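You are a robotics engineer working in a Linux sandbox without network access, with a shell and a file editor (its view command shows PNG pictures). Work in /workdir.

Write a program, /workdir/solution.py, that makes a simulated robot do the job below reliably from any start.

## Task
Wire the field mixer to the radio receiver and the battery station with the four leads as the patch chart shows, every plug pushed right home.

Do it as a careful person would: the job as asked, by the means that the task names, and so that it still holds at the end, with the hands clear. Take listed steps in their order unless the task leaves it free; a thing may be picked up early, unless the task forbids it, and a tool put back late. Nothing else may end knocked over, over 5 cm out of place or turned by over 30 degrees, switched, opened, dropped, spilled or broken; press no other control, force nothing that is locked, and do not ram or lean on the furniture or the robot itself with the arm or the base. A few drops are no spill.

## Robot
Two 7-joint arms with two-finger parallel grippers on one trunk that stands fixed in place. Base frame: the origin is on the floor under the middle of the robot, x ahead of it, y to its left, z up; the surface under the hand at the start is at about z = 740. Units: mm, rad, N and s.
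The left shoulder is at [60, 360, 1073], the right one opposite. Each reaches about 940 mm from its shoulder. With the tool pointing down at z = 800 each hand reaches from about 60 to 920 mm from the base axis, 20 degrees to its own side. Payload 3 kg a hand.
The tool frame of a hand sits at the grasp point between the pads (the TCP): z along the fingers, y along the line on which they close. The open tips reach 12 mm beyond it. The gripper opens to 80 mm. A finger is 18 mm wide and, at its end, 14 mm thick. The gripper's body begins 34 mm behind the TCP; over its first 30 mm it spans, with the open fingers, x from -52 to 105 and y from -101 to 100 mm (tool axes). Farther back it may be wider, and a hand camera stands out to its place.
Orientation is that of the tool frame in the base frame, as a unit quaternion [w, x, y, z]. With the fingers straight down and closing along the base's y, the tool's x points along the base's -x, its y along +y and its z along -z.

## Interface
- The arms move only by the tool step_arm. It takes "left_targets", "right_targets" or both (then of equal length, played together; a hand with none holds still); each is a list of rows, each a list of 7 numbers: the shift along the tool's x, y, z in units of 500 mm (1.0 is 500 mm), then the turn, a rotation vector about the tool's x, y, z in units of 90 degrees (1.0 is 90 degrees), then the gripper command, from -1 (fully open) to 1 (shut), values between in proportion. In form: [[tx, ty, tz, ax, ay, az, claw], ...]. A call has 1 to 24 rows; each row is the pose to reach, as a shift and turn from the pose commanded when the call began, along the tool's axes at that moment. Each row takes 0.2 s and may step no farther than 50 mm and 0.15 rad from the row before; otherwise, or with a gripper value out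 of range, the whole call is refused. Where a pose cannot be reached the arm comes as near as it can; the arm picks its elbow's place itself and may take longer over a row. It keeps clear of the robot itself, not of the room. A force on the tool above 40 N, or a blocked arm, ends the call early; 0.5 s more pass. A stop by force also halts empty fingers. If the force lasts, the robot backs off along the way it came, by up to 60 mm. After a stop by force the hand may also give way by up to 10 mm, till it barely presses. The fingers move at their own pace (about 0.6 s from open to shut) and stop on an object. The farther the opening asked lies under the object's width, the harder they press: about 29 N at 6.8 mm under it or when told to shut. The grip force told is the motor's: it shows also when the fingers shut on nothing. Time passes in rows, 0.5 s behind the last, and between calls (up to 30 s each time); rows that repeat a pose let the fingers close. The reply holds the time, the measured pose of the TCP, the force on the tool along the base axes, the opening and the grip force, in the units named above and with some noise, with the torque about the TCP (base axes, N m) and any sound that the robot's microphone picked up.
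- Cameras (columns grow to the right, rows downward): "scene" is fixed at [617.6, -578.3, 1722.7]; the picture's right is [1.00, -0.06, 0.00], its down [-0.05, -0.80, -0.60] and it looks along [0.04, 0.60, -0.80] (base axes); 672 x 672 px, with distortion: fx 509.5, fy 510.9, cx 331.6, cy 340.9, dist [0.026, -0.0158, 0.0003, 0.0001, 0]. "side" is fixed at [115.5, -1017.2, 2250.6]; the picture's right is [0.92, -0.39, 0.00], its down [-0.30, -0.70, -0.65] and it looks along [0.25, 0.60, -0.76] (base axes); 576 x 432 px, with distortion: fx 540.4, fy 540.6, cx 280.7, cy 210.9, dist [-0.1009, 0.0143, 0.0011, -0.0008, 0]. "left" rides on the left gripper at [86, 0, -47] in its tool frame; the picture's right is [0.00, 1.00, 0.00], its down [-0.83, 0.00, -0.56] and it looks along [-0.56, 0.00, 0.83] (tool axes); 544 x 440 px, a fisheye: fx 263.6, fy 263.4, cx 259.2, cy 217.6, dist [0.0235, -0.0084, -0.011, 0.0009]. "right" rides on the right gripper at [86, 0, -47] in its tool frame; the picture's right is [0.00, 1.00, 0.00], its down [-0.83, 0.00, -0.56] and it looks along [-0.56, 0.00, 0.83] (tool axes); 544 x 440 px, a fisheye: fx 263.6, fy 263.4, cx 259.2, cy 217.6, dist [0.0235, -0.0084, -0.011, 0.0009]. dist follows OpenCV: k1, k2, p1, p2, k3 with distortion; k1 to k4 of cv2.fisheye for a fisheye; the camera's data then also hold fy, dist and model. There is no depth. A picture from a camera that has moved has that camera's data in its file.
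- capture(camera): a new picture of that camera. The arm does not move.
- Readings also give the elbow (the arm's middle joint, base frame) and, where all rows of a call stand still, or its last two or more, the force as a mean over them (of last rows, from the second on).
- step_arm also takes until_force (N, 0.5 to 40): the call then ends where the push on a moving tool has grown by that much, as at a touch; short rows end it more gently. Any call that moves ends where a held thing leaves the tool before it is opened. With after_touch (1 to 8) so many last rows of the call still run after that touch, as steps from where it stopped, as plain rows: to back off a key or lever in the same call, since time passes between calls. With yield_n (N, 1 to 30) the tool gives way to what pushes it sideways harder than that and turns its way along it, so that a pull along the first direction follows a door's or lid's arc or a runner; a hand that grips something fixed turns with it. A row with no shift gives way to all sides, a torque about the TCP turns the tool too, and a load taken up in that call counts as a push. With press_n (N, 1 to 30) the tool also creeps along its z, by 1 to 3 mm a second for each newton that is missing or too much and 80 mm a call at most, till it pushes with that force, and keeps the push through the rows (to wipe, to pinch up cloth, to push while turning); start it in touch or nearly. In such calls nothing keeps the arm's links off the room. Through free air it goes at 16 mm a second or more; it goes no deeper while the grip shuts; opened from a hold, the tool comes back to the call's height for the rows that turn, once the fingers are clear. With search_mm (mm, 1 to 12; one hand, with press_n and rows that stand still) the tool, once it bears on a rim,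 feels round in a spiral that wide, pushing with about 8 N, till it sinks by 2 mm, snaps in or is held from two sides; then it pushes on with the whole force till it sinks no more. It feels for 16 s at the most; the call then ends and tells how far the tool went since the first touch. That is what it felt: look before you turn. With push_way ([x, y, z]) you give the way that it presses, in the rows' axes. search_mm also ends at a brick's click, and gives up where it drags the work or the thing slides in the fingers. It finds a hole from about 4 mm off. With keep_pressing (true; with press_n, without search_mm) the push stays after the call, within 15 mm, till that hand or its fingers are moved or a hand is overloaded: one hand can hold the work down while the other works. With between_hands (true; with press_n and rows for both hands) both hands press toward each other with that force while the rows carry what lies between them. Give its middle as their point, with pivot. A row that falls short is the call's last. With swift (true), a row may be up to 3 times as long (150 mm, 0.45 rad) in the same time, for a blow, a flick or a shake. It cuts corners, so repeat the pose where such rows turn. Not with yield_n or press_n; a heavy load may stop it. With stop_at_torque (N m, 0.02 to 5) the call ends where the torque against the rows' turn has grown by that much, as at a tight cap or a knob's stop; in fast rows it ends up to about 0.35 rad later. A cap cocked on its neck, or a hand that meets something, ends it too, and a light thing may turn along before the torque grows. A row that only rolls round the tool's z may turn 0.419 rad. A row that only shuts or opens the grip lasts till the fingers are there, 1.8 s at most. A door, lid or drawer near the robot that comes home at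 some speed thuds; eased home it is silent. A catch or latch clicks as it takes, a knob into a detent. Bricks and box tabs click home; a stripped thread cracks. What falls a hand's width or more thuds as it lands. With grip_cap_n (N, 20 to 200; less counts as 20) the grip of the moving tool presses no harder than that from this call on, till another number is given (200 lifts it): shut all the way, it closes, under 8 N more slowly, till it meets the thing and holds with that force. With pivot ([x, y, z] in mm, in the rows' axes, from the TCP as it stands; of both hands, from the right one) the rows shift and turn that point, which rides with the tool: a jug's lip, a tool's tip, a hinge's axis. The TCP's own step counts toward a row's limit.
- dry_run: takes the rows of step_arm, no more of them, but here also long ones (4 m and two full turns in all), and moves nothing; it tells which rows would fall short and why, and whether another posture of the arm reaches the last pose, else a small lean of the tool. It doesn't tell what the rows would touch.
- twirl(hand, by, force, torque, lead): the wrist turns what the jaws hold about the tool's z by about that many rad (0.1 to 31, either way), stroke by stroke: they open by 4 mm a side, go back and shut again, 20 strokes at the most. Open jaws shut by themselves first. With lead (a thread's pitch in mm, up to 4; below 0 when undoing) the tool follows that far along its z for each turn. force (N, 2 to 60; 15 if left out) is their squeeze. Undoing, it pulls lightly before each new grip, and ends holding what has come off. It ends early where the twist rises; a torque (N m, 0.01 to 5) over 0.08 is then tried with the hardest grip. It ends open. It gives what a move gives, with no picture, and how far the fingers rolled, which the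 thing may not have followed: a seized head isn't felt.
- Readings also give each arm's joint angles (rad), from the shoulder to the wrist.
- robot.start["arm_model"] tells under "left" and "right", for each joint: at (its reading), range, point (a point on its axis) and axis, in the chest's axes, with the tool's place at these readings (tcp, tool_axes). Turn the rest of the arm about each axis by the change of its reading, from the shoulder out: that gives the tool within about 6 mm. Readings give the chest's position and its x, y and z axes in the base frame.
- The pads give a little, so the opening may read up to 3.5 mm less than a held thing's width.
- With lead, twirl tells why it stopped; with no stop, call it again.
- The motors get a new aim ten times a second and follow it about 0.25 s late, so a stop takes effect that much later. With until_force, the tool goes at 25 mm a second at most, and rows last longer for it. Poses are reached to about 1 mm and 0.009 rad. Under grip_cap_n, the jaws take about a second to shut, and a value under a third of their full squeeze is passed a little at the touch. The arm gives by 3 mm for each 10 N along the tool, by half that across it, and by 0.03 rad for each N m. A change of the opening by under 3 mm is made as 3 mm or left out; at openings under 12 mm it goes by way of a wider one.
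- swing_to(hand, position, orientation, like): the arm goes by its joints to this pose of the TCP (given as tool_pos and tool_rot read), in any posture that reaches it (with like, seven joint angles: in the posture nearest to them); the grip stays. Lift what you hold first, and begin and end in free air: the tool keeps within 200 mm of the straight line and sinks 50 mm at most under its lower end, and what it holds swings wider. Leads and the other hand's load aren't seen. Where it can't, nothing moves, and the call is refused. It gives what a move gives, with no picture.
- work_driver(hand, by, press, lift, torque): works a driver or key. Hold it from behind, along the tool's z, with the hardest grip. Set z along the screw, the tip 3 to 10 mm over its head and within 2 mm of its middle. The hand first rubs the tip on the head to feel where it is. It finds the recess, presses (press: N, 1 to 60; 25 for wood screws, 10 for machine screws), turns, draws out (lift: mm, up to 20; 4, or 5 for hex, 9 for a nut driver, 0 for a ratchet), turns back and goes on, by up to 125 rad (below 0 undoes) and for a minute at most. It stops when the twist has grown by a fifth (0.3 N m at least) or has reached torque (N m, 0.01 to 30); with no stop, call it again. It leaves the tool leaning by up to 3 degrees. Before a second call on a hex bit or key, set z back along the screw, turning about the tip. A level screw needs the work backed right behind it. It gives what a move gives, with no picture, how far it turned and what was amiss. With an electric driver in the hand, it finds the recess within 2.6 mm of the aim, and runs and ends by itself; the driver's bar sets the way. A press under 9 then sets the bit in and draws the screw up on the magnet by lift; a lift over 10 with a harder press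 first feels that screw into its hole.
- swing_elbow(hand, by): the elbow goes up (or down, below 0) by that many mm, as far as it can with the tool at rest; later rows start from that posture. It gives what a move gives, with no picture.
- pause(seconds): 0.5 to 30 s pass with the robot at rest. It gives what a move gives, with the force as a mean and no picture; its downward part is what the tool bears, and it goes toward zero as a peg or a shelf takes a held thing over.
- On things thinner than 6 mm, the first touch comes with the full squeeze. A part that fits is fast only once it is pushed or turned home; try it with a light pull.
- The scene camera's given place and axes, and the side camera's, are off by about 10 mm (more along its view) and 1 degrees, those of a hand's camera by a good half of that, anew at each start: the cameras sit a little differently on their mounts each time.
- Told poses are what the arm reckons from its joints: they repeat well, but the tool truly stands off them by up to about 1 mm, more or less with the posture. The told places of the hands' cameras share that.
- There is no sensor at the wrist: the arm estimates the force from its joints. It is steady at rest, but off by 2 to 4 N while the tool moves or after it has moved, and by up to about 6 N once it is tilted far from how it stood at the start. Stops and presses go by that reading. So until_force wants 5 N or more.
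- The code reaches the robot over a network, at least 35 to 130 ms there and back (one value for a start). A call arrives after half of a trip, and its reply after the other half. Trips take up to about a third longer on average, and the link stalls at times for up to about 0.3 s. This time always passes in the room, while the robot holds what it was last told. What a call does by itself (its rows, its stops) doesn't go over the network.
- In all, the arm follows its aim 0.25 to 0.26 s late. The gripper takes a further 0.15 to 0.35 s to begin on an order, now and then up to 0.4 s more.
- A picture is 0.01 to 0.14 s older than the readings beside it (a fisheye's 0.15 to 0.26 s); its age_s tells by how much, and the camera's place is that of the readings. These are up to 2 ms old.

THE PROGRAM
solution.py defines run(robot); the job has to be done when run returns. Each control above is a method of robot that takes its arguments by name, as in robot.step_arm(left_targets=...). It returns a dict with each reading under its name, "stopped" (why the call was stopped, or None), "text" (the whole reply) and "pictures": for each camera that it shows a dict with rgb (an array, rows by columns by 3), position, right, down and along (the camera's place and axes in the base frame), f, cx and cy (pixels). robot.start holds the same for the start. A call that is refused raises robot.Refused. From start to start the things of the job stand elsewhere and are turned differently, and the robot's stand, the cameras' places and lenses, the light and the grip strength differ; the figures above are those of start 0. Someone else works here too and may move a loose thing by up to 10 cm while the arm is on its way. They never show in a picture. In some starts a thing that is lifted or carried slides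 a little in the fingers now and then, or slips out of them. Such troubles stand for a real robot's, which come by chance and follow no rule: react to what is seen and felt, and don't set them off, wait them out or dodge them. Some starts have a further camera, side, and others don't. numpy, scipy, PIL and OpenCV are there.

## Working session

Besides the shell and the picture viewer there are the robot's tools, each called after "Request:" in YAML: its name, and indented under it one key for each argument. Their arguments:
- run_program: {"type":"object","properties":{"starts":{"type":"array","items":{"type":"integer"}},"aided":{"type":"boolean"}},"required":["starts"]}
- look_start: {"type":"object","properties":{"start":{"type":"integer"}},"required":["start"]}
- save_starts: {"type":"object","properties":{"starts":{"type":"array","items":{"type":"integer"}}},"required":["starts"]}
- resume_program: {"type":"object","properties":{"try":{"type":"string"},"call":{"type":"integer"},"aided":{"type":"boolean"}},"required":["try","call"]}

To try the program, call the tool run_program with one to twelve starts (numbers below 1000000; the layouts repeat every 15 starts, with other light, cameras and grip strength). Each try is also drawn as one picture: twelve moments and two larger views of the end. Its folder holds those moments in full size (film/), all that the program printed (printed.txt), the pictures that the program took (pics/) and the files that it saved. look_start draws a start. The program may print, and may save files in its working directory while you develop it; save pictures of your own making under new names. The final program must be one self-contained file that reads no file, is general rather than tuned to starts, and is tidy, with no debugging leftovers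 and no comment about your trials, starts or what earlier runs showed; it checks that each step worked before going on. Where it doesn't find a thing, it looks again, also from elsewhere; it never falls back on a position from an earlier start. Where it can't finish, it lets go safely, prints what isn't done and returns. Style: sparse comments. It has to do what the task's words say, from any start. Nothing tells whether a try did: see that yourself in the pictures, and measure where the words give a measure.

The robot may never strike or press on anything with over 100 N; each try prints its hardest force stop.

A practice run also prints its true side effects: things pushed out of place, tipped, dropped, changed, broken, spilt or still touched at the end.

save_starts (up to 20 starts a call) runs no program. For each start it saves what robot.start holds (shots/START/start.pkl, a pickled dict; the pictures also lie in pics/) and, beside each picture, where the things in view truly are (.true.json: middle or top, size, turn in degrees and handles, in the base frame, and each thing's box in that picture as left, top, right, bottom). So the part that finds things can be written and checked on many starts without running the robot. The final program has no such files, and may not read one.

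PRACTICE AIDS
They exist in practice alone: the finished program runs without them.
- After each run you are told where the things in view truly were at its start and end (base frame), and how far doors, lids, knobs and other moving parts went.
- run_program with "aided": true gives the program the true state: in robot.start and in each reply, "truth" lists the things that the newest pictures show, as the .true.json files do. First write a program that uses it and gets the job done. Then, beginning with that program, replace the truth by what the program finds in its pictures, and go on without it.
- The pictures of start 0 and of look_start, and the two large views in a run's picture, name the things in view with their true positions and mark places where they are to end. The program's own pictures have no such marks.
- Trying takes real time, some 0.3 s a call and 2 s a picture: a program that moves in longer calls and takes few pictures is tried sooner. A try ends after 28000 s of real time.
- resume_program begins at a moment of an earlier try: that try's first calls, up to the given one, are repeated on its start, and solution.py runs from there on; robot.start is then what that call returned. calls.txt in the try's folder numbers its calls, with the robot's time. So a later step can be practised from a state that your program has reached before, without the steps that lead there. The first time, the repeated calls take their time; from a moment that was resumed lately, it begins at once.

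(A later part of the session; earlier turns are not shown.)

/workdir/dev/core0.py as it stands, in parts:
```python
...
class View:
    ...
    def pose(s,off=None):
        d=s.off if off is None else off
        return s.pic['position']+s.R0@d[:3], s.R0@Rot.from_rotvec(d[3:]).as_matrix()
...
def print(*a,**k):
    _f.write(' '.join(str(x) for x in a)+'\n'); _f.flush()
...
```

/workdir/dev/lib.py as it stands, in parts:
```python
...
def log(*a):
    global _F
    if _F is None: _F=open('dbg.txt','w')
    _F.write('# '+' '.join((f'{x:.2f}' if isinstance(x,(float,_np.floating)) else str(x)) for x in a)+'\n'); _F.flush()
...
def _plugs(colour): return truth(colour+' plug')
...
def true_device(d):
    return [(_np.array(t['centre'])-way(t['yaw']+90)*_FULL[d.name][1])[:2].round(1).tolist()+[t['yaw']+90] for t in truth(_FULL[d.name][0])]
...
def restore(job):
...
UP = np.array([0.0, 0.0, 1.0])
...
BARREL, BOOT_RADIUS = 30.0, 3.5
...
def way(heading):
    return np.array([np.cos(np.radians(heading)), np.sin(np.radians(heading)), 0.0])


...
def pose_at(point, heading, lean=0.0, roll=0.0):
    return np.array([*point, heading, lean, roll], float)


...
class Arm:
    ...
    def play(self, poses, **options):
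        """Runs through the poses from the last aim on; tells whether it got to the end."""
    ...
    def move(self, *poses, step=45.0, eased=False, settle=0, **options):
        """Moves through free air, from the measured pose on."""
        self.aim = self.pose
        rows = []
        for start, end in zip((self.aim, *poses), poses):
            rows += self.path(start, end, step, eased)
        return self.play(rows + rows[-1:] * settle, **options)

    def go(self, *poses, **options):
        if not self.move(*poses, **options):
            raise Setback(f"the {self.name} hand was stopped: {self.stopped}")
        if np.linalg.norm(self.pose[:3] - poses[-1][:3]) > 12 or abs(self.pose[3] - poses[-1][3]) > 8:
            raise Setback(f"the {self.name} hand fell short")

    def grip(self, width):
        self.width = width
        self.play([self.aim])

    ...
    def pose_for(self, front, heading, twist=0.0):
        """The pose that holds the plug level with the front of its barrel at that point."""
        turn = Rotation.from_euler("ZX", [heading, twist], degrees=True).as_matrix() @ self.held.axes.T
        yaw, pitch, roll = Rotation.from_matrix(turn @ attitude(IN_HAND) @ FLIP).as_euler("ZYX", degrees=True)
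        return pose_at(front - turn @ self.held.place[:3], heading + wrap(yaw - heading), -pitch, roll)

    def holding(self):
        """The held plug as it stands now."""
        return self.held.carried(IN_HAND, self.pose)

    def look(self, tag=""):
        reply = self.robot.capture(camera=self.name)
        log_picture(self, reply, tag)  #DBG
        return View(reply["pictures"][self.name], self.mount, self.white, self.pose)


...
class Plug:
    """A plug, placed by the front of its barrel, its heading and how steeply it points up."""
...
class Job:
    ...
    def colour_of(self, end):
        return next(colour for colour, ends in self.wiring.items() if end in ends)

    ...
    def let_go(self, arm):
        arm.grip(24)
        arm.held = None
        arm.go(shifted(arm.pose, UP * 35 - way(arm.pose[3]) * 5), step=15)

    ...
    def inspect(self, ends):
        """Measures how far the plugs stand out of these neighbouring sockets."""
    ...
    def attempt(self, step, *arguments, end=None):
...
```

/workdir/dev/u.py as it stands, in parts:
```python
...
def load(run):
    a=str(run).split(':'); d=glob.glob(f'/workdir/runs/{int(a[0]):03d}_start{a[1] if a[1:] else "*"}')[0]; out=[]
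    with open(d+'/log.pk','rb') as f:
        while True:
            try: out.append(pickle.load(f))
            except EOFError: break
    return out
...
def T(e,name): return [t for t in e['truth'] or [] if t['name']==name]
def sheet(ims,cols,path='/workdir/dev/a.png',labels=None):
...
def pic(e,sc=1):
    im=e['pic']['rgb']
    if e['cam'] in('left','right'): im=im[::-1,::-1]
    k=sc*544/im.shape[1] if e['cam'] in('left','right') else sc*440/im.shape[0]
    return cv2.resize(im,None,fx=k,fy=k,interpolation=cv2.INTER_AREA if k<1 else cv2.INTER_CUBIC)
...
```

```bash
cd /workdir/dev; cat t_x.py | head -30; cat > t_y.py <<'EOF'
def _state(self, arm, end, hole, tag):
    arm.look(tag)
    c = self.colour_of(end)
    log(tag, [(np.round(t['centre'], 1).tolist(), t['tilt'], t['yaw']) for t in _plugs(c) if np.linalg.norm(t['centre'] - hole) < 50], true_device(self.devices[end[0]]))

def push(self, arm, end, hole):
    heading, pin = self.devices[end[0]].heading, arm.held.kind.pin
    inward = way(heading)
    _state(self, arm, end, hole, "before")
    arm.move(arm.pose_for(hole + inward * 2, heading), step=2, until_force=6)
    depth = (arm.holding().place[:3] - hole) @ inward + pin
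    log("first", depth, arm.force, arm.stopped, "snap" in arm.text)
    arm.move(arm.pose_for(hole + inward * (depth - pin - 1), heading), settle=1)
    _state(self, arm, end, hole, "held")
    arm.grip(24)
    arm.held = None
    _state(self, arm, end, hole, "free")
    def at(d):
        return pose_at(hole + inward * (d - pin - BARREL - 9) + UP * 4, heading)
    arm.go(at(depth - 5), step=6, settle=1)
    arm.grip(8.5)
    _state(self, arm, end, hole, "behind")
    d = depth - 3
    for k in range(40):
        d += 1
        arm.play([at(d)] * 3)
        got = (arm.pose[:3] - at(0)[:3]) @ inward
        log("rear", d, got, arm.force, (arm.pose - at(d))[1:], "snap" in arm.text)
        if k % 4 == 3: _state(self, arm, end, hole, "rear")
        if "snap" in arm.text or got > pin + 4 or arm.force @ inward < -30 or arm.stopped: break
    _state(self, arm, end, hole, "done")
    arm.go(at(got - 3), step=3)
    self.gaps[end] = 5
    return True
Job.push = push

def run(robot):
    job = restore(Job(robot))
    for colour, end in (("red", ("receiver", "A")), ("red", ("mixer", "IN 1"))):
        job.attempt(job.advance, colour, end, end=end)
EOF
python build.py debug 14:31 41 t_y.py
```

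```text
def run(robot):
    log(sorted(robot.start.keys()))
    job=Job(robot); arm=job.right
    arm.mount[:]=[-2.73,3.08,5.41,*np.radians([-0.9,0.3,-0.25])]
    dev=Device("station",[721.55,-46.11,791.58,0.84]); job.devices['station']=dev
    arm.width=0; arm.held=Plug('white',[21.85,0,-7.3,0,1.8]); kind=arm.held.kind
    end=('station','DC'); hole=job.socket(end); inward=way(dev.heading)
    at=lambda d,t=0.: arm.pose_for(hole+inward*(d-kind.pin),dev.heading,t)
    depth=lambda:(arm.held.carried(IN_HAND,arm.pose).place[:3]-hole)@inward+kind.pin
    arm.go(at(-20),step=20); arm.go(at(-3),settle=3); arm.look('pre')
    arm.aim=arm.pose
    for goal in np.arange(-1,kind.pin+12,1.5):
        rows=[at(goal-1.5+1.5*(k+1)/12,8*np.sin(np.pi*(k+1)/3)/0.866) for k in range(12)]
        arm.play(rows+rows[-1:]*2)
        log('push',goal,depth(),arm.force,'snap' in arm.text,arm.stopped)
        if 'snap' in arm.text or arm.stopped: break
    arm.look('home'); log(truth('white plug')[:1],[ (t['name'],t['centre'],t['yaw']) for t in TRUTH['now'] if 'station' in t['name']])
```

Request:
resume_program:
  try: "runs/014_start31"
  call: 41
  aided: true

```text
start 31: the program ran to its end; ended at 259 s after 162 calls; force stops 0; side effects: none; picture: runs/015_start31/film.png
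truly, at the start (base frame, mm): red lead middle [669.0, 849.0, 743.0]; red plug middle [667.0, 717.0, 747.0], turned 4.0 degrees; red plug middle [708.0, 722.0, 747.0], turned 8.0 degrees; blue lead middle [572.0, 807.0, 743.0]; blue plug middle [581.0, 667.0, 747.0], turned 4.0 degrees; blue plug middle [628.0, 695.0, 747.0], turned 7.0 degrees; yellow lead middle [882.0, -381.0, 743.0]; yellow plug middle [896.0, -257.0, 746.0], turned 165.0 degrees; yellow plug middle [936.0, -268.0, 746.0], turned 165.0 degrees; white lead middle [790.0, -412.0, 743.0]; white plug middle [724.0, -308.0, 746.0], turned -157.0 degrees; white plug middle [763.0, -292.0, 746.0], turned -157.0 degrees
truly, at the end (base frame, mm): red lead middle [549.0, 322.0, 749.0]; red plug middle [499.0, 488.0, 748.0], turned 22.0 degrees; red plug middle [716.0, 307.0, 776.0], turned 24.0 degrees; blue lead middle [572.0, 807.0, 743.0]; blue plug middle [581.0, 667.0, 747.0], turned 4.0 degrees; blue plug middle [628.0, 695.0, 747.0], turned 7.0 degrees; yellow lead middle [882.0, -381.0, 743.0]; yellow plug middle [896.0, -257.0, 746.0], turned 165.0 degrees; yellow plug middle [936.0, -268.0, 746.0], turned 165.0 degrees; white lead middle [790.0, -412.0, 743.0]; white plug middle [724.0, -308.0, 746.0], turned -157.0 degrees; white plug middle [763.0, -292.0, 746.0], turned -157.0 degrees; field mixer middle [788.0, 204.0, 793.0], turned -93.0 degrees; work board middle [703.0, 208.0, 745.0], turned -93.0 degrees; radio receiver middle [801.0, 459.0, 826.0], turned -93.0 degrees; patch chart middle [1023.0, 240.0, 873.0], turned -89.0 degrees
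```

```bash
cd /workdir/runs/015_start31; grep "^#" dbg.txt | grep -v "^# pic" | cut -c1-150 | head -80; cat printed.txt; cd /workdir/dev; python u.py 15 0.6 4 before held free behind done
```

```text
# ===== advance ['red', ('receiver', 'A')] call 41
# plugs red [(array([670., 712., 747., -80.]), 0.97), (array([712., 717., 747., -76.]), 0.96)]
# plugs red [(array([668., 709., 747., -84.]), 1.01), (array([710., 714., 747., -80.]), 1.0)]
# closer [667.77 711.45 746.64 -83.69  -0.  ] 0.94 False [(array([-0.6 , -0.16,  0.36]), 90)]
# touch 0.63 stopped in row 8 (left hand): the force on the tool changed by as much
# held0 [20.96  0.   -6.14  0.    0.  ] 12.70 73.28
# held [20.7   0.26 -6.1  -0.56  0.77] share 1.00 rise 0.44 tilt -0.23 12.70 [(array([-0.14,  0.3 , -0.58]), 90)]
# laid [([599.0, 475.0, 888.0], 102), ([315.0, 283.0, 747.0], 90)] [ 548.72  310.54 1239.64]
# held [20.96  0.34 -6.27 -0.38  0.83] share 1.00 rise 0.30 tilt -0.17 12.40 [(array([ 0.11,  0.47, -0.12]), 101)]
# dev [751.34 465.78 790.77  -2.89] 2 [[753.9, 461.5, -3.0]]
# held [20.95  0.29 -6.01 -0.26  1.57] share 0.94 rise 0.95 tilt 0.57 12.40 [(array([ 0.33,  0.25, -0.01]), 90)]
# hole [753.32 500.94 790.85] [0.   0.08 0.08] [751.47 465.91 790.77  -3.04]
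# before [([716.0, 504.0, 790.0], 90, -78.0)] [[753.9, 461.5, -3.0]]
# first 1.52 [1.7 0.4 0.5] stopped in row 4 (left hand): the force on the tool changed by as much as was asked; the commanded pose now lies on the row
# held [([719.0, 503.0, 791.0], 90, -104.0)] [[753.9, 461.5, -3.0]]
# free [([719.0, 509.0, 759.0], 82, 74.0)] [[753.9, 461.5, -3.0]]
# behind [([719.0, 509.0, 759.0], 82, 74.0)] [[753.9, 461.5, -3.0]]
# rear -0.48 -0.53 [ 0.2  3.  -0.8] [ 0.18  0.55  0.06  0.23 -0.22] False
# rear 0.52 -0.42 [-0.2  3.  -1. ] [ 0.04  0.45  0.06  0.23 -0.22] False
# rear 1.52 1.07 [ 0.2  2.5 -0.1] [ 0.19  0.25  0.06  0.23 -0.22] False
# rear 2.52 2.00 [-0.4  2.7 -0.1] [-0.36  0.25  0.06  0.23 -0.22] False
# rear [([719.0, 509.0, 759.0], 82, 74.0)] [[753.9, 461.5, -3.0]]
# rear 3.52 2.78 [-0.5  2.2  0.1] [ 0.09  0.05  0.06  0.23 -0.22] False
# rear 4.52 3.92 [-0.7  2.5  0.5] [-0.55  0.15  0.06  0.23 -0.22] False
# rear 5.52 5.28 [0.2 2.3 0.9] [ 0.2   0.15  0.06  0.23 -0.22] False
# rear 6.52 6.20 [0.3 1.7 0. ] [-0.15  0.15  0.06  0.23 -0.22] False
# rear [([719.0, 509.0, 759.0], 82, 74.0)] [[753.9, 461.5, -3.0]]
# rear 7.52 7.49 [-0.1  1.6  0.4] [ 0.01 -0.05  0.06  0.23 -0.22] False
# rear 8.52 7.49 [-0.1  1.7  0.3] [ 0.06  0.05  0.06  0.23 -0.22] False
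# rear 9.52 8.99 [-0.2  0.7 -0.2] [ 0.01  0.25  0.06  0.23 -0.22] False
# rear 10.52 9.91 [ 0.5  1.  -0.7] [-0.33  0.35  0.06  0.23 -0.22] False
# rear [([719.0, 509.0, 759.0], 82, 74.0)] [[753.9, 461.5, -3.0]]
# rear 11.52 11.30 [ 0.5  1.  -0.5] [-0.08  0.15  0.06  0.23 -0.22] False
# rear 12.52 12.22 [ 0.6  0.8 -0.7] [-0.43  0.45  0.06  0.23 -0.22] False
# rear 13.52 13.61 [ 1.2  0.7 -1.2] [-0.18  0.35  0.06  0.23 -0.22] False
# rear 14.52 13.61 [ 1.4  0.7 -1.2] [-0.12  0.35  0.06  0.23 -0.22] False
# rear [([719.0, 509.0, 759.0], 82, 74.0)] [[753.9, 461.5, -3.0]]
# rear 15.52 14.99 [ 1.2  0.3 -0.3] [ 0.33  0.45  0.06  0.23 -0.22] False
# rear 16.52 15.71 [0.2 0.2 0.5] [-0.12  0.25  0.06  0.23 -0.22] False
# rear 17.52 17.20 [0.6 0.7 0.4] [ 0.14  0.15  0.06  0.23 -0.22] False
# rear 18.52 18.01 [1.1 1.1 0.8] [-0.11  0.25  0.06  0.23 -0.22] False
# rear [([719.0, 509.0, 759.0], 82, 74.0)] [[753.9, 461.5, -3.0]]
# rear 19.52 19.20 [0.7 1.1 0.4] [ 0.24  0.25  0.06  0.23 -0.22] False
# rear 20.52 20.33 [0.5 1.3 0.8] [-0.3   0.15  0.06  0.23 -0.22] False
# rear 21.52 21.61 [0.  0.9 0.7] [-0.05  0.25  0.06  0.23 -0.22] False
# rear 22.52 22.53 [0.4 0.4 1.2] [-0.4   0.15  0.06  0.23 -0.22] False
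# rear [([719.0, 509.0, 759.0], 82, 74.0)] [[753.9, 461.5, -3.0]]
# rear 23.52 23.72 [0.3 0.8 1.6] [-0.05  0.25  0.06  0.23 -0.22] False
# rear 24.52 23.81 [0.4 0.7 1.7] [ 0.11  0.35  0.06  0.23 -0.22] False
# rear 25.52 25.30 [-0.1  0.4  1. ] [ 0.36  0.15  0.06  0.23 -0.22] False
# rear 26.52 26.02 [0.  0.9 1. ] [-0.09  0.25  0.06  0.23 -0.22] False
# rear [([719.0, 509.0, 759.0], 82, 74.0)] [[753.9, 461.5, -3.0]]
# rear 27.52 27.50 [-0.5  0.5  0.4] [ 0.27  0.15  0.06  0.23 -0.22] False
# rear 28.52 28.23 [ 0.3  0.3 -0.9] [-0.18  0.15  0.06  0.23 -0.22] False
# rear 29.52 29.61 [-0.2 -0.1 -0.7] [ 0.17  0.25  0.06  0.23 -0.22] False
# rear 30.52 29.61 [-0.3 -0.1 -0.7] [ 0.22  0.35  0.06  0.23 -0.22] False
# rear [([719.0, 509.0, 759.0], 82, 74.0)] [[753.9, 461.5, -3.0]]
# rear 31.52 30.44 [ 0.2 -0.2 -0.5] [-0.32  0.15  0.06  0.23 -0.22] False
# rear 32.52 31.91 [-0.6  0.5 -0.4] [ 0.23  0.25  0.06  0.23 -0.22] False
# rear 33.52 32.83 [-0.4  0.8 -0.8] [-0.12  0.05  0.06  0.23 -0.22] False
# rear 34.52 34.13 [-0.2  0.7 -0.8] [-0.06  0.35  0.06  0.23 -0.22] False
# rear [([719.0, 509.0, 759.0], 82, 74.0)] [[753.9, 461.5, -3.0]]
# done [([719.0, 509.0, 759.0], 82, 74.0)] [[753.9, 461.5, -3.0]]
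# gap red 0.39 share 0.32 true []
# dev [751.69 466.17 790.77  -2.77] 2 [[753.9, 461.5, -3.0]]
# gap red -0.43 share 0.18 true []
# dev [751.72 465.91 790.77  -2.73] 2 [[753.9, 461.5, -3.0]]
# ===== advance ['red', ('mixer', 'IN 1')] call 129
# plugs red [(array([ 329.,  307.,  747., -146.]), 1.01), (array([731., 510., 758.,  -4.]), 0.92)]
# plugs red [(array([ 328.,  306.,  747., -146.]), 1.0)]
# closer [ 329.15  307.33  746.64 -146.82   -0.  ] 0.91 False [(array([-1.07, -0.42,  0.36]), 90)]
# touch 0.63 stopped in row 7 (left hand): the force on the tool changed by as much
# held0 [21.72  0.   -7.04  0.    0.  ] 12.40 470.35
# held [21.71  0.46 -7.46 -0.31  1.87] share 1.00 rise 0.56 tilt 0.87 12.40 [(array([-0.63, -0.32, -0.88]), 90)]
# laid [([490.0, 486.0, 747.0], 90), ([590.0, 293.0, 887.0], 102)] [ 558.84  515.67 1239.64]
# held [21.71  0.51 -7.83  0.01  1.25] share 1.00 rise -0.14 tilt 0.25 12.40 [(array([-0.44,  0.31, -0.66]), 102)]
# dev [739.03 206.62 790.64  -2.77] 6 [[739.8, 206.5, -3.0]]
# held [21.71  0.54 -7.5   0.27  1.84] share 0.94 rise 0.50 tilt 0.84 12.40 [(array([ 0.08, -0.09, -0.04]), 90)]
# hole [743.69 306.63 790.55] [ 0.    0.05 -0.09] [738.9  206.7  790.63  -2.74]
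# before [([706.0, 308.0, 790.0], 90, 95.0)] [[739.8, 206.5, -3.0]]
```

View /workdir/dev/a.png

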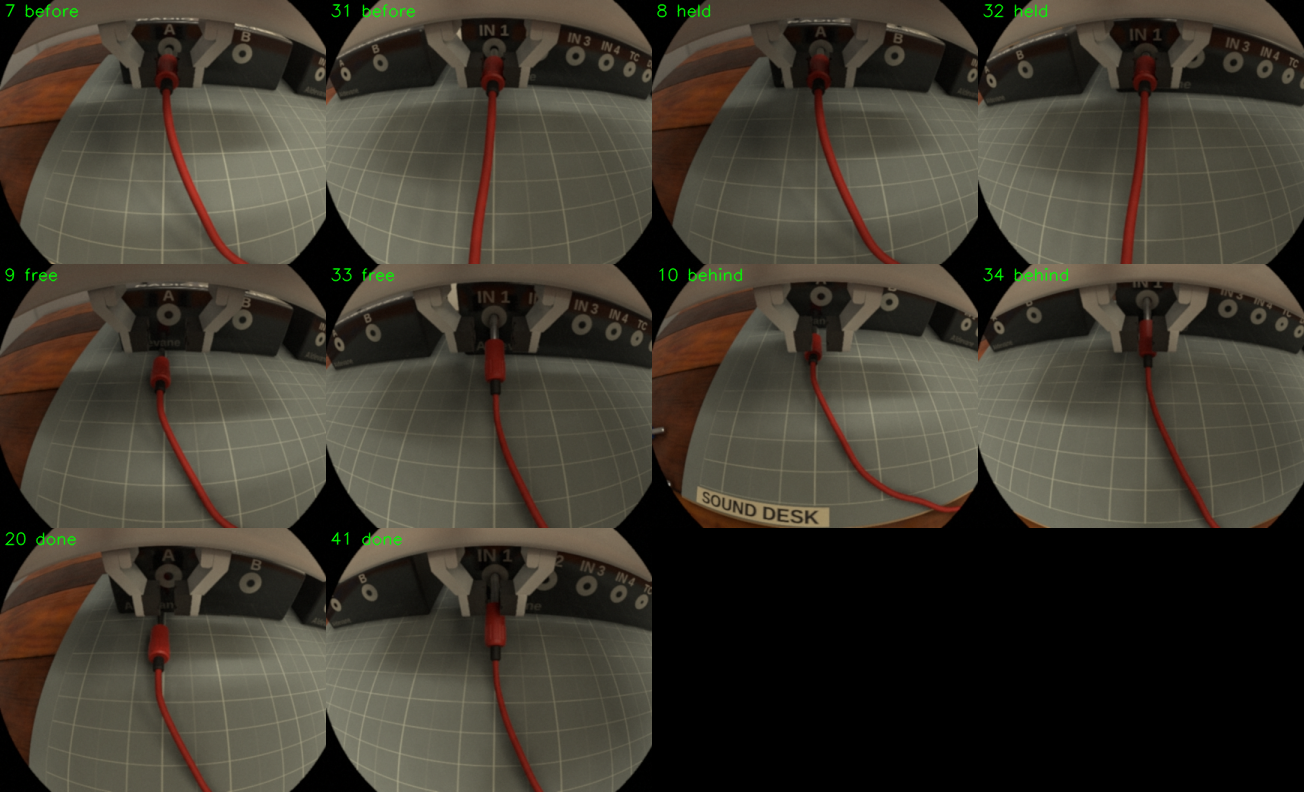

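```bash
cd /workdir/runs/015_start31; grep -n capture calls.txt | sed -n 14,32p | tr '\n' ';'; cd /workdir/dev; cat > t_y.py <<'EOF'
def _state(self, arm, end, hole, tag):
    arm.look(tag)
    c = self.colour_of(end)
    log(tag, [(np.round(t['centre'], 1).tolist(), t['tilt']) for t in _plugs(c) if np.linalg.norm(t['centre'] - hole) < 50], true_device(self.devices[end[0]]))

def push(self, arm, end, hole):
    heading, pin = self.devices[end[0]].heading, arm.held.kind.pin
    inward = way(heading)
    arm.aim = arm.pose
    d = -3
    for k in range(30):
        d += 2
        aim = arm.pose_for(hole + inward * (d - pin), heading)
        arm.play([aim] * 3)
        depth = (arm.holding().place[:3] - hole) @ inward + pin
        log("first", d, depth, arm.force, (arm.pose - aim)[1:], "snap" in arm.text)
        if arm.force @ inward < -7 and depth > 0.3 * pin or d > pin + 3: break
    arm.play([arm.pose_for(hole + inward * (depth - pin - 0.5), heading)] * 2)
    _state(self, arm, end, hole, "held")
    arm.grip(24)
    arm.held = None
    _state(self, arm, end, hole, "free")
    def at(d):
        return pose_at(hole + inward * (d - pin - BARREL - 9) + UP * 4, heading)
    arm.go(at(depth - 5), step=6, settle=1)
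    arm.grip(8.5)
    _state(self, arm, end, hole, "behind")
    d = depth - 3
    for k in range(40):
        d += 1
        arm.play([at(d)] * 3)
        got = (arm.pose[:3] - at(0)[:3]) @ inward
        log("rear", d, got, arm.force, (arm.pose - at(d))[1:], "snap" in arm.text)
        if k % 4 == 3: _state(self, arm, end, hole, "rear")
        if "snap" in arm.text or got > pin + 4 or arm.force @ inward < -30 or arm.stopped: break
    _state(self, arm, end, hole, "done")
    arm.go(at(got - 3), step=3)
    self.gaps[end] = 5
    return True
Job.push = push

def run(robot):
    job = restore(Job(robot))
    arm = job.left
    arm.width = 0
    arm.held = Plug("red", [20.96, 0, -6.14, 0, 0])
    job.devices["receiver"].place = np.array([751.47, 465.91, 790.77, -3.04])
    end = ("receiver", "A")
    job.push(arm, end, np.array([753.32, 500.94, 790.85]))
    job.let_go(arm)
    job.inspect([end])
    end = ("mixer", "IN 1")
    job.clues["red"] = arm, np.array([380, 300, 0])
    job.attempt(job.advance, "red", end, end=end)
EOF
python build.py debug 14:31 41 t_y.py
```

```text
31:31 45.0 s capture;33:33 47.6 s capture;35:35 50.0 s capture;37:37 53.2 s capture;39:39 56.0 s capture;41:41 57.8 s capture;44:44 63.8 s capture;46:46 69.7 s capture;53:53 79.2 s capture;55:55 84.1 s capture;59:59 95.3 s capture;61:61 96.7 s capture;63:63 99.5 s capture;66:66 102.5 s capture;69:69 105.0 s capture;71:71 106.2 s capture;74:74 109.0 s capture;79:79 113.8 s capture;84:84 118.6 s capture;
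```

Request:
resume_program:
  try: "runs/015_start31"
  call: 66
  aided: true

```text
start 31: the program ran to its end; ended at 242 s after 123 calls; force stops 0; side effects: none; picture: runs/016_start31/film.png
truly, at the start (base frame, mm): red lead middle [669.0, 849.0, 743.0]; red plug middle [667.0, 717.0, 747.0], turned 4.0 degrees; red plug middle [708.0, 722.0, 747.0], turned 8.0 degrees; blue lead middle [572.0, 807.0, 743.0]; blue plug middle [581.0, 667.0, 747.0], turned 4.0 degrees; blue plug middle [628.0, 695.0, 747.0], turned 7.0 degrees; yellow lead middle [882.0, -381.0, 743.0]; yellow plug middle [896.0, -257.0, 746.0], turned 165.0 degrees; yellow plug middle [936.0, -268.0, 746.0], turned 165.0 degrees; white lead middle [790.0, -412.0, 743.0]; white plug middle [724.0, -308.0, 746.0], turned -157.0 degrees; white plug middle [763.0, -292.0, 746.0], turned -157.0 degrees
truly, at the end (base frame, mm): red lead middle [640.0, 404.0, 767.0]; red plug middle [752.0, 504.0, 791.0], turned -102.0 degrees; red plug middle [744.0, 310.0, 791.0], turned -99.0 degrees; blue lead middle [572.0, 807.0, 743.0]; blue plug middle [581.0, 667.0, 747.0], turned 4.0 degrees; blue plug middle [628.0, 695.0, 747.0], turned 7.0 degrees; yellow lead middle [882.0, -381.0, 743.0]; yellow plug middle [896.0, -257.0, 746.0], turned 165.0 degrees; yellow plug middle [936.0, -268.0, 746.0], turned 165.0 degrees; white lead middle [790.0, -412.0, 743.0]; white plug middle [724.0, -308.0, 746.0], turned -157.0 degrees; white plug middle [763.0, -292.0, 746.0], turned -157.0 degrees; work board middle [704.0, 208.0, 745.0], turned -93.0 degrees; field mixer middle [795.0, 203.0, 793.0], turned -97.0 degrees; radio receiver middle [812.0, 457.0, 826.0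], turned -97.0 degrees; patch chart middle [1023.0, 240.0, 873.0], turned -89.0 degrees
```

```bash
cd /workdir/runs/016_start31; grep "^#" dbg.txt | grep -v "^# pic" | cut -c1-120 | head -120; cat printed.txt
```

```text
# first -1 -0.59 [0.2 0.6 0.4] [-0.4  -0.29 -0.42  0.26  0.13] False
# first 1 1.61 [-0.7  0.6 -0.2] [-0.29 -0.49 -0.42  0.26  0.13] False
# first 3 3.11 [0.5 1.3 0.7] [-0.28  0.01 -0.31  0.25  0.24] False
# first 5 5.72 [1.2 1.5 0.8] [-0.28 -0.19 -0.31  0.25  0.24] False
# first 7 7.02 [0.4 1.4 0.1] [-0.27  0.01 -0.31  0.25  0.24] False
# first 9 9.23 [-0.2  1.   0.6] [-0.37 -0.29 -0.42  0.26  0.13] False
# first 11 10.61 [-2.4  1.9  0.6] [ 0.04 -0.29 -0.31  0.25  0.24] False
# first 13 11.69 [-5.2  1.4  0.8] [ 0.25 -0.09 -0.31  0.14  0.24] False
# first 15 14.83 [-3.  2. -1.] [ 0.05  0.11 -0.31  0.37  0.25] False
# first 17 16.72 [-2.4  0.9 -0.7] [-0.04 -0.19 -0.31  0.25  0.24] False
# first 19 17.93 [-4.6  1.3  0.2] [-0.03 -0.09 -0.3   0.26  0.13] False
# first 21 18.93 [-8.4  1.2  1.2] [-0.03 -0.09 -0.42  0.26  0.13] False
# held [([737.0, 502.0, 791.0], 90)] [[753.9, 461.5, -3.0]]
# free [([737.0, 502.0, 791.0], 90)] [[753.9, 461.5, -3.0]]
# behind [([737.0, 502.0, 791.0], 90)] [[753.9, 461.5, -3.0]]
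# rear 16.93 17.01 [-0.3  2.1 -0.6] [-0.   -0.75  0.29  0.12 -0.23] False
# rear 17.93 17.52 [-0.3  3.  -0.8] [-0.15 -0.35  0.29  0.12 -0.23] False
# rear 18.93 18.56 [-0.3  1.9 -1.4] [-0.9  -0.25  0.18  0.12 -0.11] False
# rear 19.93 19.11 [-3.7  1.7 -0.7] [ 0.06 -0.45  0.29  0.12 -0.11] False
# rear [([737.0, 502.0, 791.0], 91)] [[753.9, 461.5, -3.0]]
# rear 20.93 19.21 [-8.4  1.   0.6] [ 0.11 -0.45  0.18  0.01 -0.23] False
# rear 21.93 19.30 [-8.2  1.   0.5] [ 0.26 -0.45  0.18  0.01 -0.23] False
# rear 22.93 19.40 [-11.1   1.4   1.3] [ 0.32 -0.55  0.29 -0.11 -0.23] False
# rear 23.93 19.89 [-14.2   1.6   2.8] [ 0.57 -0.45  0.29 -0.22 -0.23] False
# rear [([738.0, 502.0, 790.0], 91)] [[753.9, 461.5, -3.0]]
# rear 24.93 20.48 [-16.7   2.    3.8] [ 0.92 -0.85  0.29 -0.22 -0.23] False
# rear 25.93 21.25 [-16.5   1.8   4.3] [ 1.38 -0.55  0.29 -0.22 -0.23] False
# rear 26.93 21.35 [-16.7   2.8   4.4] [ 1.43 -0.55  0.29 -0.23 -0.12] False
# rear 27.93 22.64 [-17.5   2.2   4.8] [ 1.68 -0.75  0.29 -0.22 -0.23] False
# rear [([741.0, 503.0, 790.0], 91)] [[755.9, 462.3, -4.0]]
# rear 28.93 23.64 [-17.6   3.6   4.9] [ 1.73 -0.55  0.29 -0.23 -0.12] False
# rear 29.93 25.00 [-16.9   3.8   4.6] [ 2.49 -0.65  0.29 -0.23 -0.12] False
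# rear 30.93 25.88 [-15.7   5.    3.5] [ 2.94 -0.75  0.29 -0.23 -0.12] False
# rear 31.93 26.49 [-16.8   4.1   4.5] [ 2.79 -0.35  0.29 -0.34 -0.12] False
# rear [([745.0, 504.0, 790.0], 91)] [[759.0, 462.1, -5.0]]
# rear 32.93 27.38 [-16.3   5.    4.8] [ 3.05 -0.35  0.29 -0.34 -0.12] False
# rear 33.93 27.78 [-17.4   5.1   5.5] [ 3.   -0.35  0.29 -0.34 -0.12] False
# rear 34.93 29.18 [-16.2   4.8   5.3] [ 3.05 -0.05  0.29 -0.34 -0.12] False
# rear 35.93 30.07 [-16.1   4.2   5.1] [ 3.31 -0.15  0.29 -0.34 -0.12] False
# rear [([749.0, 504.0, 791.0], 91)] [[762.1, 462.9, -6.0]]
# rear 36.93 31.25 [-16.    4.8   4.9] [ 3.66 -0.35  0.29 -0.34 -0.12] False
# rear 37.93 32.33 [-17.1   4.2   5. ] [ 4.01 -0.45  0.29 -0.34 -0.12] False
# rear 38.93 34.24 [-15.3   4.8   3.7] [ 3.87 -0.35  0.4  -0.23 -0.12] False
# done [([753.0, 504.0, 791.0], 91)] [[765.2, 462.8, -7.0]]
# gap red 10.70 share 0.97 true [11.2]
# dev [763.24 467.51 790.77  -6.54] 2 [[765.2, 462.8, -7.0]]
# ===== advance ['red', ('mixer', 'IN 1')] call 94
# plugs red [(array([ 351.,  327.,  747., -148.]), 0.96)]
# plugs red [(array([ 348.,  324.,  747., -148.]), 1.0)]
# closer [ 349.18  325.87  746.64 -148.82   -0.  ] 0.91 False [(array([-0.74, -0.18,  0.36]), 90)]
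# touch 0.63 stopped in row 6 (left hand): the force on the tool changed by as much
# held0 [22.34  0.   -6.84  0.    0.  ] 12.40 452.19
# held [22.34  0.79 -7.16  0.16  1.23] share 0.88 rise 0.32 tilt 0.23 12.40 [(array([-0.76, -0.14, -0.42]), 90)]
# held [22.34  0.32 -7.69 -0.36  0.57] share 0.94 rise -0.55 tilt -0.43 12.40 [(array([-0.66, -0.75, -0.16]), 102)]
# dev [738.57 206.83 790.64  -2.81] 5 [[740.8, 206.5, -3.0]]
# held [22.34  0.34 -7.3  -0.3   1.25] share 0.94 rise 0.19 tilt 0.25 12.40 [(array([-0.45,  0.2 , -0.01]), 90)]
# hole [743.94 306.53 790.72] [-0.   -0.07  0.09] [739.17 206.71 790.63  -2.73]
# first -1 -0.94 [-0.3  0.8 -1.1] [ 1.13 -0.26  0.2  -0.2   0.06] False
# first 1 0.91 [ 0.5  1.1 -1.8] [ 0.22 -0.36  0.2  -0.2   0.06] False
# first 3 3.04 [-0.8 -0.7 -0.2] [-0.08  0.14 -0.03 -0.08  0.08] False
# first 5 5.56 [ 0.4 -0.5  0.4] [-0.18  0.64 -0.03  0.03  0.08] False
# first 7 7.34 [-0.7 -0.7 -0.4] [-0.29  0.84  0.09 -0.2   0.07] False
# first 9 9.27 [-1.1 -1.7  1.7] [-0.29  0.44 -0.03  0.03  0.08] False
# first 11 10.66 [-2.1 -1.3  0.6] [-0.5   0.64  0.09 -0.2   0.07] False
# first 13 12.57 [-5.2 -0.6  1.8] [-0.4   0.24 -0.03 -0.08  0.08] False
# first 15 14.97 [-2.7 -1.   0.8] [-0.41  0.54 -0.03 -0.08  0.08] False
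# first 17 17.26 [-3.5 -2.1  1.2] [-0.11  0.64 -0.14 -0.08  0.08] False
# first 19 18.06 [-5.2 -1.   1.3] [-0.42  0.54 -0.03 -0.2   0.07] False
# first 21 19.57 [-8.6 -1.9  3.1] [-0.22  0.44 -0.14 -0.08  0.08] False
# held [([728.0, 307.0, 791.0], 90)] [[740.8, 206.5, -3.0]]
# free [([728.0, 307.0, 791.0], 90)] [[740.8, 206.5, -3.0]]
# behind [([728.0, 307.0, 791.0], 90)] [[740.8, 206.5, -3.0]]
# rear 17.57 17.59 [-0.4  1.7  1.3] [ 0.22 -0.92  0.33 -0.23 -0.12] False
# rear 18.57 18.59 [-1.4  1.4  0.8] [ 0.27 -0.82  0.33 -0.23 -0.12] False
# rear 19.57 18.99 [-5.4  0.9  1.4] [ 0.32 -0.72  0.33 -0.23 -0.12] False
# rear 20.57 19.10 [-6.5  1.   1.8] [ 0.26 -0.72  0.21 -0.34 -0.12] False
# rear [([728.0, 307.0, 791.0], 91)] [[740.8, 206.5, -3.0]]
# rear 21.57 19.11 [-9.6  1.7  2.2] [ 0.11 -0.92  0.33 -0.34 -0.12] False
# rear 22.57 19.20 [-14.3   1.4   3.1] [ 0.26 -1.02  0.21 -0.34 -0.12] False
# rear 23.57 20.09 [-14.8   1.4   2.8] [ 0.41 -0.92  0.21 -0.34 -0.12] False
# rear 24.57 20.71 [-15.7   2.9   2.9] [ 0.15 -0.82  0.33 -0.46 -0.12] False
# rear [([730.0, 307.0, 790.0], 91)] [[740.8, 206.5, -3.0]]
# rear 25.57 21.67 [-15.    2.4   2.4] [ 0.9  -0.92  0.33 -0.46 -0.12] False
# rear 26.57 22.46 [-14.3   1.7   3.2] [ 1.15 -0.92  0.33 -0.46 -0.12] False
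# rear 27.57 23.93 [-14.5   2.8   3.8] [ 1.9  -0.72  0.33 -0.46 -0.12] False
# rear 28.57 24.63 [-15.    2.5   3.7] [ 1.94 -0.82  0.33 -0.46 -0.12] False
# rear [([734.0, 308.0, 791.0], 91)] [[742.8, 207.4, -4.0]]
# rear 29.57 25.54 [-15.5   3.4   3.8] [ 1.79 -0.22  0.33 -0.57 -0.13] False
# rear 30.57 26.62 [-14.7   3.9   2.9] [ 2.04 -0.22  0.33 -0.57 -0.01] False
# rear 31.57 27.51 [-15.1   3.4   3.1] [ 2.39 -0.32  0.33 -0.57 -0.01] False
# rear 32.57 28.39 [-15.    3.6   3.2] [ 2.74 -0.42  0.33 -0.57 -0.01] False
# rear [([737.0, 309.0, 791.0], 90)] [[743.9, 208.2, -5.0]]
# rear 33.57 28.88 [-15.6   4.1   3.2] [ 2.98 -0.32  0.33 -0.57 -0.01] False
# rear 34.57 30.78 [-14.6   4.9   2.9] [ 3.03 -0.62  0.33 -0.57 -0.01] False
# rear 35.57 31.66 [-14.3   6.    3.2] [ 3.48 -0.42  0.44 -0.46 -0.01] False
# rear 36.57 32.45 [-14.4   6.    3.1] [ 3.73 -0.62  0.44 -0.46 -0.01] False
# rear [([742.0, 309.0, 791.0], 90)] [[746.0, 209.0, -6.0]]
# rear 37.57 33.45 [-14.1   6.6   2.7] [ 3.87 -0.62  0.44 -0.46 -0.01] False
# rear 38.57 34.23 [-14.6   6.3   3.1] [ 4.32 -0.52  0.44 -0.46  0.11] False
# done [([743.0, 310.0, 791.0], 91)] [[747.1, 208.9, -7.0]]
# gap red 9.61 share 0.94 true [8.3]
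# dev [745.8  209.59 790.63  -6.63] 3 [[747.1, 208.9, -7.0]]
```

```bash
cd /workdir/dev; cat > t_y.py <<'EOF'
def _state(self, arm, end, hole, tag):
    arm.look(tag)
    c = self.colour_of(end)
    log(tag, [(np.round(t['centre'], 1).tolist(), t['tilt']) for t in _plugs(c) if np.linalg.norm(t['centre'] - hole) < 60], true_device(self.devices[end[0]]))

def push(self, arm, end, hole):
    heading, pin = self.devices[end[0]].heading, arm.held.kind.pin
    inward = way(heading)
    arm.aim = arm.pose
    at = lambda d: arm.pose_for(hole + inward * (d - pin), heading)
    depth = lambda: (arm.holding().place[:3] - hole) @ inward + pin
    arm.play([at(-1), at(1), at(3), at(5), at(3), at(3), at(3)])
    log("first", depth(), arm.force)
    arm.play([at(pin + 3)] * 3)
    log("brisk", depth(), arm.force, "snap" in arm.text, arm.stopped)
    _state(self, arm, end, hole, "held")
    arm.play([at(depth() - 0.5)] * 2)
    self.gaps[end] = 5
    return True
Job.push = push

def run(robot):
    job = restore(Job(robot))
    arm = job.left
    arm.width = 0
    arm.held = Plug("red", [20.96, 0, -6.14, 0, 0])
    job.devices["receiver"].place = np.array([751.47, 465.91, 790.77, -3.04])
    end = ("receiver", "A")
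    job.push(arm, end, np.array([753.32, 500.94, 790.85]))
    job.let_go(arm)
    job.inspect([end])
    end = ("mixer", "IN 1")
    job.clues["red"] = arm, np.array([380, 300, 0])
    job.attempt(job.advance, "red", end, end=end)
EOF
python build.py debug 14:31 41 t_y.py
```

```text
(no output)
```

Request:
resume_program:
  try: "runs/015_start31"
  call: 66
  aided: true

```text
start 31: the program ran to its end; ended at 154 s after 34 calls; force stops 1, the hardest at 40 N; side effects: none; picture: runs/017_start31/film.png
truly, at the start (base frame, mm): red lead middle [669.0, 849.0, 743.0]; red plug middle [667.0, 717.0, 747.0], turned 4.0 degrees; red plug middle [708.0, 722.0, 747.0], turned 8.0 degrees; blue lead middle [572.0, 807.0, 743.0]; blue plug middle [581.0, 667.0, 747.0], turned 4.0 degrees; blue plug middle [628.0, 695.0, 747.0], turned 7.0 degrees; yellow lead middle [882.0, -381.0, 743.0]; yellow plug middle [896.0, -257.0, 746.0], turned 165.0 degrees; yellow plug middle [936.0, -268.0, 746.0], turned 165.0 degrees; white lead middle [790.0, -412.0, 743.0]; white plug middle [724.0, -308.0, 746.0], turned -157.0 degrees; white plug middle [763.0, -292.0, 746.0], turned -157.0 degrees
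truly, at the end (base frame, mm): red lead middle [634.0, 400.0, 767.0]; red plug middle [746.0, 503.0, 791.0], turned -134.0 degrees; red plug middle [736.0, 309.0, 791.0], turned -164.0 degrees; blue lead middle [572.0, 807.0, 743.0]; blue plug middle [581.0, 667.0, 747.0], turned 4.0 degrees; blue plug middle [628.0, 695.0, 747.0], turned 7.0 degrees; yellow lead middle [882.0, -381.0, 743.0]; yellow plug middle [896.0, -257.0, 746.0], turned 165.0 degrees; yellow plug middle [936.0, -268.0, 746.0], turned 165.0 degrees; white lead middle [790.0, -412.0, 743.0]; white plug middle [724.0, -308.0, 746.0], turned -157.0 degrees; white plug middle [763.0, -292.0, 746.0], turned -157.0 degrees; field mixer middle [793.0, 204.0, 793.0], turned -95.0 degrees; work board middle [703.0, 208.0, 745.0], turned -93.0 degrees; radio receiver middle [807.0, 457.0, 826.0], turned -95.0 degrees; patch chart middle [1023.0, 240.0, 873.0], turned -89.0 degrees
```

```bash
cd /workdir/runs/017_start31; grep "^#" dbg.txt | grep -v "^# pic" | cut -c1-120 | head -120; cat printed.txt
```

```text
# first 2.84 [0.3 2.1 0.3]
# brisk 27.97 [-13.7   5.4   1.4] False None
# held [([746.0, 503.0, 791.0], 91)] [[760.1, 461.9, -6.0]]
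# gap red 11.57 share 1.00 true [10.7]
# dev [758.52 466.99 790.77  -5.25] 2 [[760.0, 461.1, -5.0]]
# ===== advance ['red', ('mixer', 'IN 1')] call 49
# plugs red [(array([ 347.,  322.,  747., -146.]), 0.97)]
# plugs red [(array([ 343.,  320.,  747., -146.]), 1.0)]
# closer [ 344.74  322.13  746.64 -147.58   -0.  ] 0.91 False [(array([-0.14, -0.14,  0.36]), 90)]
# touch 0.83 stopped in row 7 (left hand): the force on the tool passed its limit a
# held0 [22.56  0.   -6.74  0.    0.  ] 12.40 456.67
# held [22.54  0.6  -6.83  0.1   2.3 ] share 0.88 rise 1.11 tilt 1.30 12.40 [(array([-1.1 , -0.09, -0.95]), 90)]
# held [22.55  0.39 -7.47 -0.25  1.12] share 0.88 rise -0.15 tilt 0.12 12.40 [(array([-0.78, -0.27, -0.63]), 102)]
# dev [738.69 206.57 790.64  -2.87] 6 [[739.8, 206.5, -3.0]]
# held [22.54  0.45 -7.03 -0.53  2.25] share 0.94 rise 0.88 tilt 1.25 12.40 [(array([-0.58,  0.49, -0.71]), 91)]
# hole [743.81 306.51 790.71] [0.   0.05 0.08] [738.97 206.58 790.64  -2.77]
# first 3.66 [-1.   1.7 -0.1]
# brisk 28.79 [-15.    3.7   1.9] False None
# held [([736.0, 309.0, 790.0], 91)] [[744.9, 208.2, -5.0]]
# gap red 12.97 share 0.88 true [12.1]
# dev [743.75 208.67 790.64  -5.39] 5 [[744.9, 208.2, -5.0]]
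```

```bash
cd /workdir/dev; python - <<'EOF'
from u import *
L=load('14:31')
for i,e in enumerate(L[:60]): print(i,e['tag'],e['cam'][0],end='; ')
ids=[i for i,e in enumerate(L[:60]) if e['tag'] in('lifted','aim','check')][:6]
for i in ids: print(i,L[i]['tag'],[(t['centre'],t['tilt']) for t in T(L[i],'white plug')])
ch=[i for i,e in enumerate(L[:60]) if e['tag'] in('chart','panel')][:3]
sheet([pic(L[i],0.9) for i in ids+ch],3,labels=[f"{i} {L[i]['tag']}" for i in ids+ch])
print([ (t['name'],t.get('size')) for t in L[ch[1]]['truth']])
EOF
```

```text
0 panel l; 1 cal l; 2 cal l; 3 cal l; 4 cal l; 5 cal l; 6 cal l; 7 cal l; 8 cal l; 9 chart l; 10 panel r; 11 cal r; 12 cal r; 13 cal r; 14 cal r; 15 cal r; 16 cal r; 17 cal r; 18 cal r; 19 find white r; 20 above r; 21 lifted r; 22 setback s; 23 find white r; 24 above r; 25 setback s; 26 find white r; 27 above r; 28 setback s; 29 find white r; 30 above r; 31 setback s; 32 find white r; 33 above r; 34 lifted r; 35 hang s; 36 laid s; 37 panel r; 38 aim r; 39 check r; 40 panel r; 41 check r; 42 find white r; 43 above r; 44 lifted r; 45 setback s; 46 find white r; 47 above r; 48 lifted r; 49 setback s; 50 find white r; 51 above r; 52 lifted r; 53 setback s; 54 find white r; 55 above r; 56 lifted r; 57 setback s; 58 find white r; 59 above r; 21 lifted [([721.0, -299.0, 796.0], 91), ([764.0, -291.0, 746.0], 90)]
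34 lifted [([487.0, -29.0, 746.0], 90), ([527.0, -174.0, 796.0], 90)]
38 aim [([512.0, 132.0, 746.0], 90), ([646.0, -72.0, 778.0], 90)]
39 check [([515.0, 131.0, 746.0], 90), ([706.0, -76.0, 758.0], 85)]
41 check [([515.0, 131.0, 746.0], 90), ([706.0, -76.0, 758.0], 85)]
44 lifted [([520.0, 140.0, 796.0], 90), ([706.0, -78.0, 758.0], 84)]
[('red lead', None), ('red plug', [14.0, 14.0, 70.0]), ('red plug', [14.0, 14.0, 70.0]), ('blue lead', None), ('blue plug', [14.0, 14.0, 70.0]), ('blue plug', [14.0, 14.0, 70.0]), ('yellow lead', None), ('yellow plug', [12.0, 12.0, 54.0]), ('yellow plug', [12.0, 12.0, 54.0]), ('white lead', None), ('white plug', [12.0, 12.0, 50.0]), ('white plug', [12.0, 12.0, 50.0]), ('field mixer', [260.0, 98.0, 84.0]), ('work board', [800.0, 290.0, 11.0]), ('patch chart', [420.0, 193.0, 265.0]), ('battery station', [170.0, 98.0, 92.0])]
```

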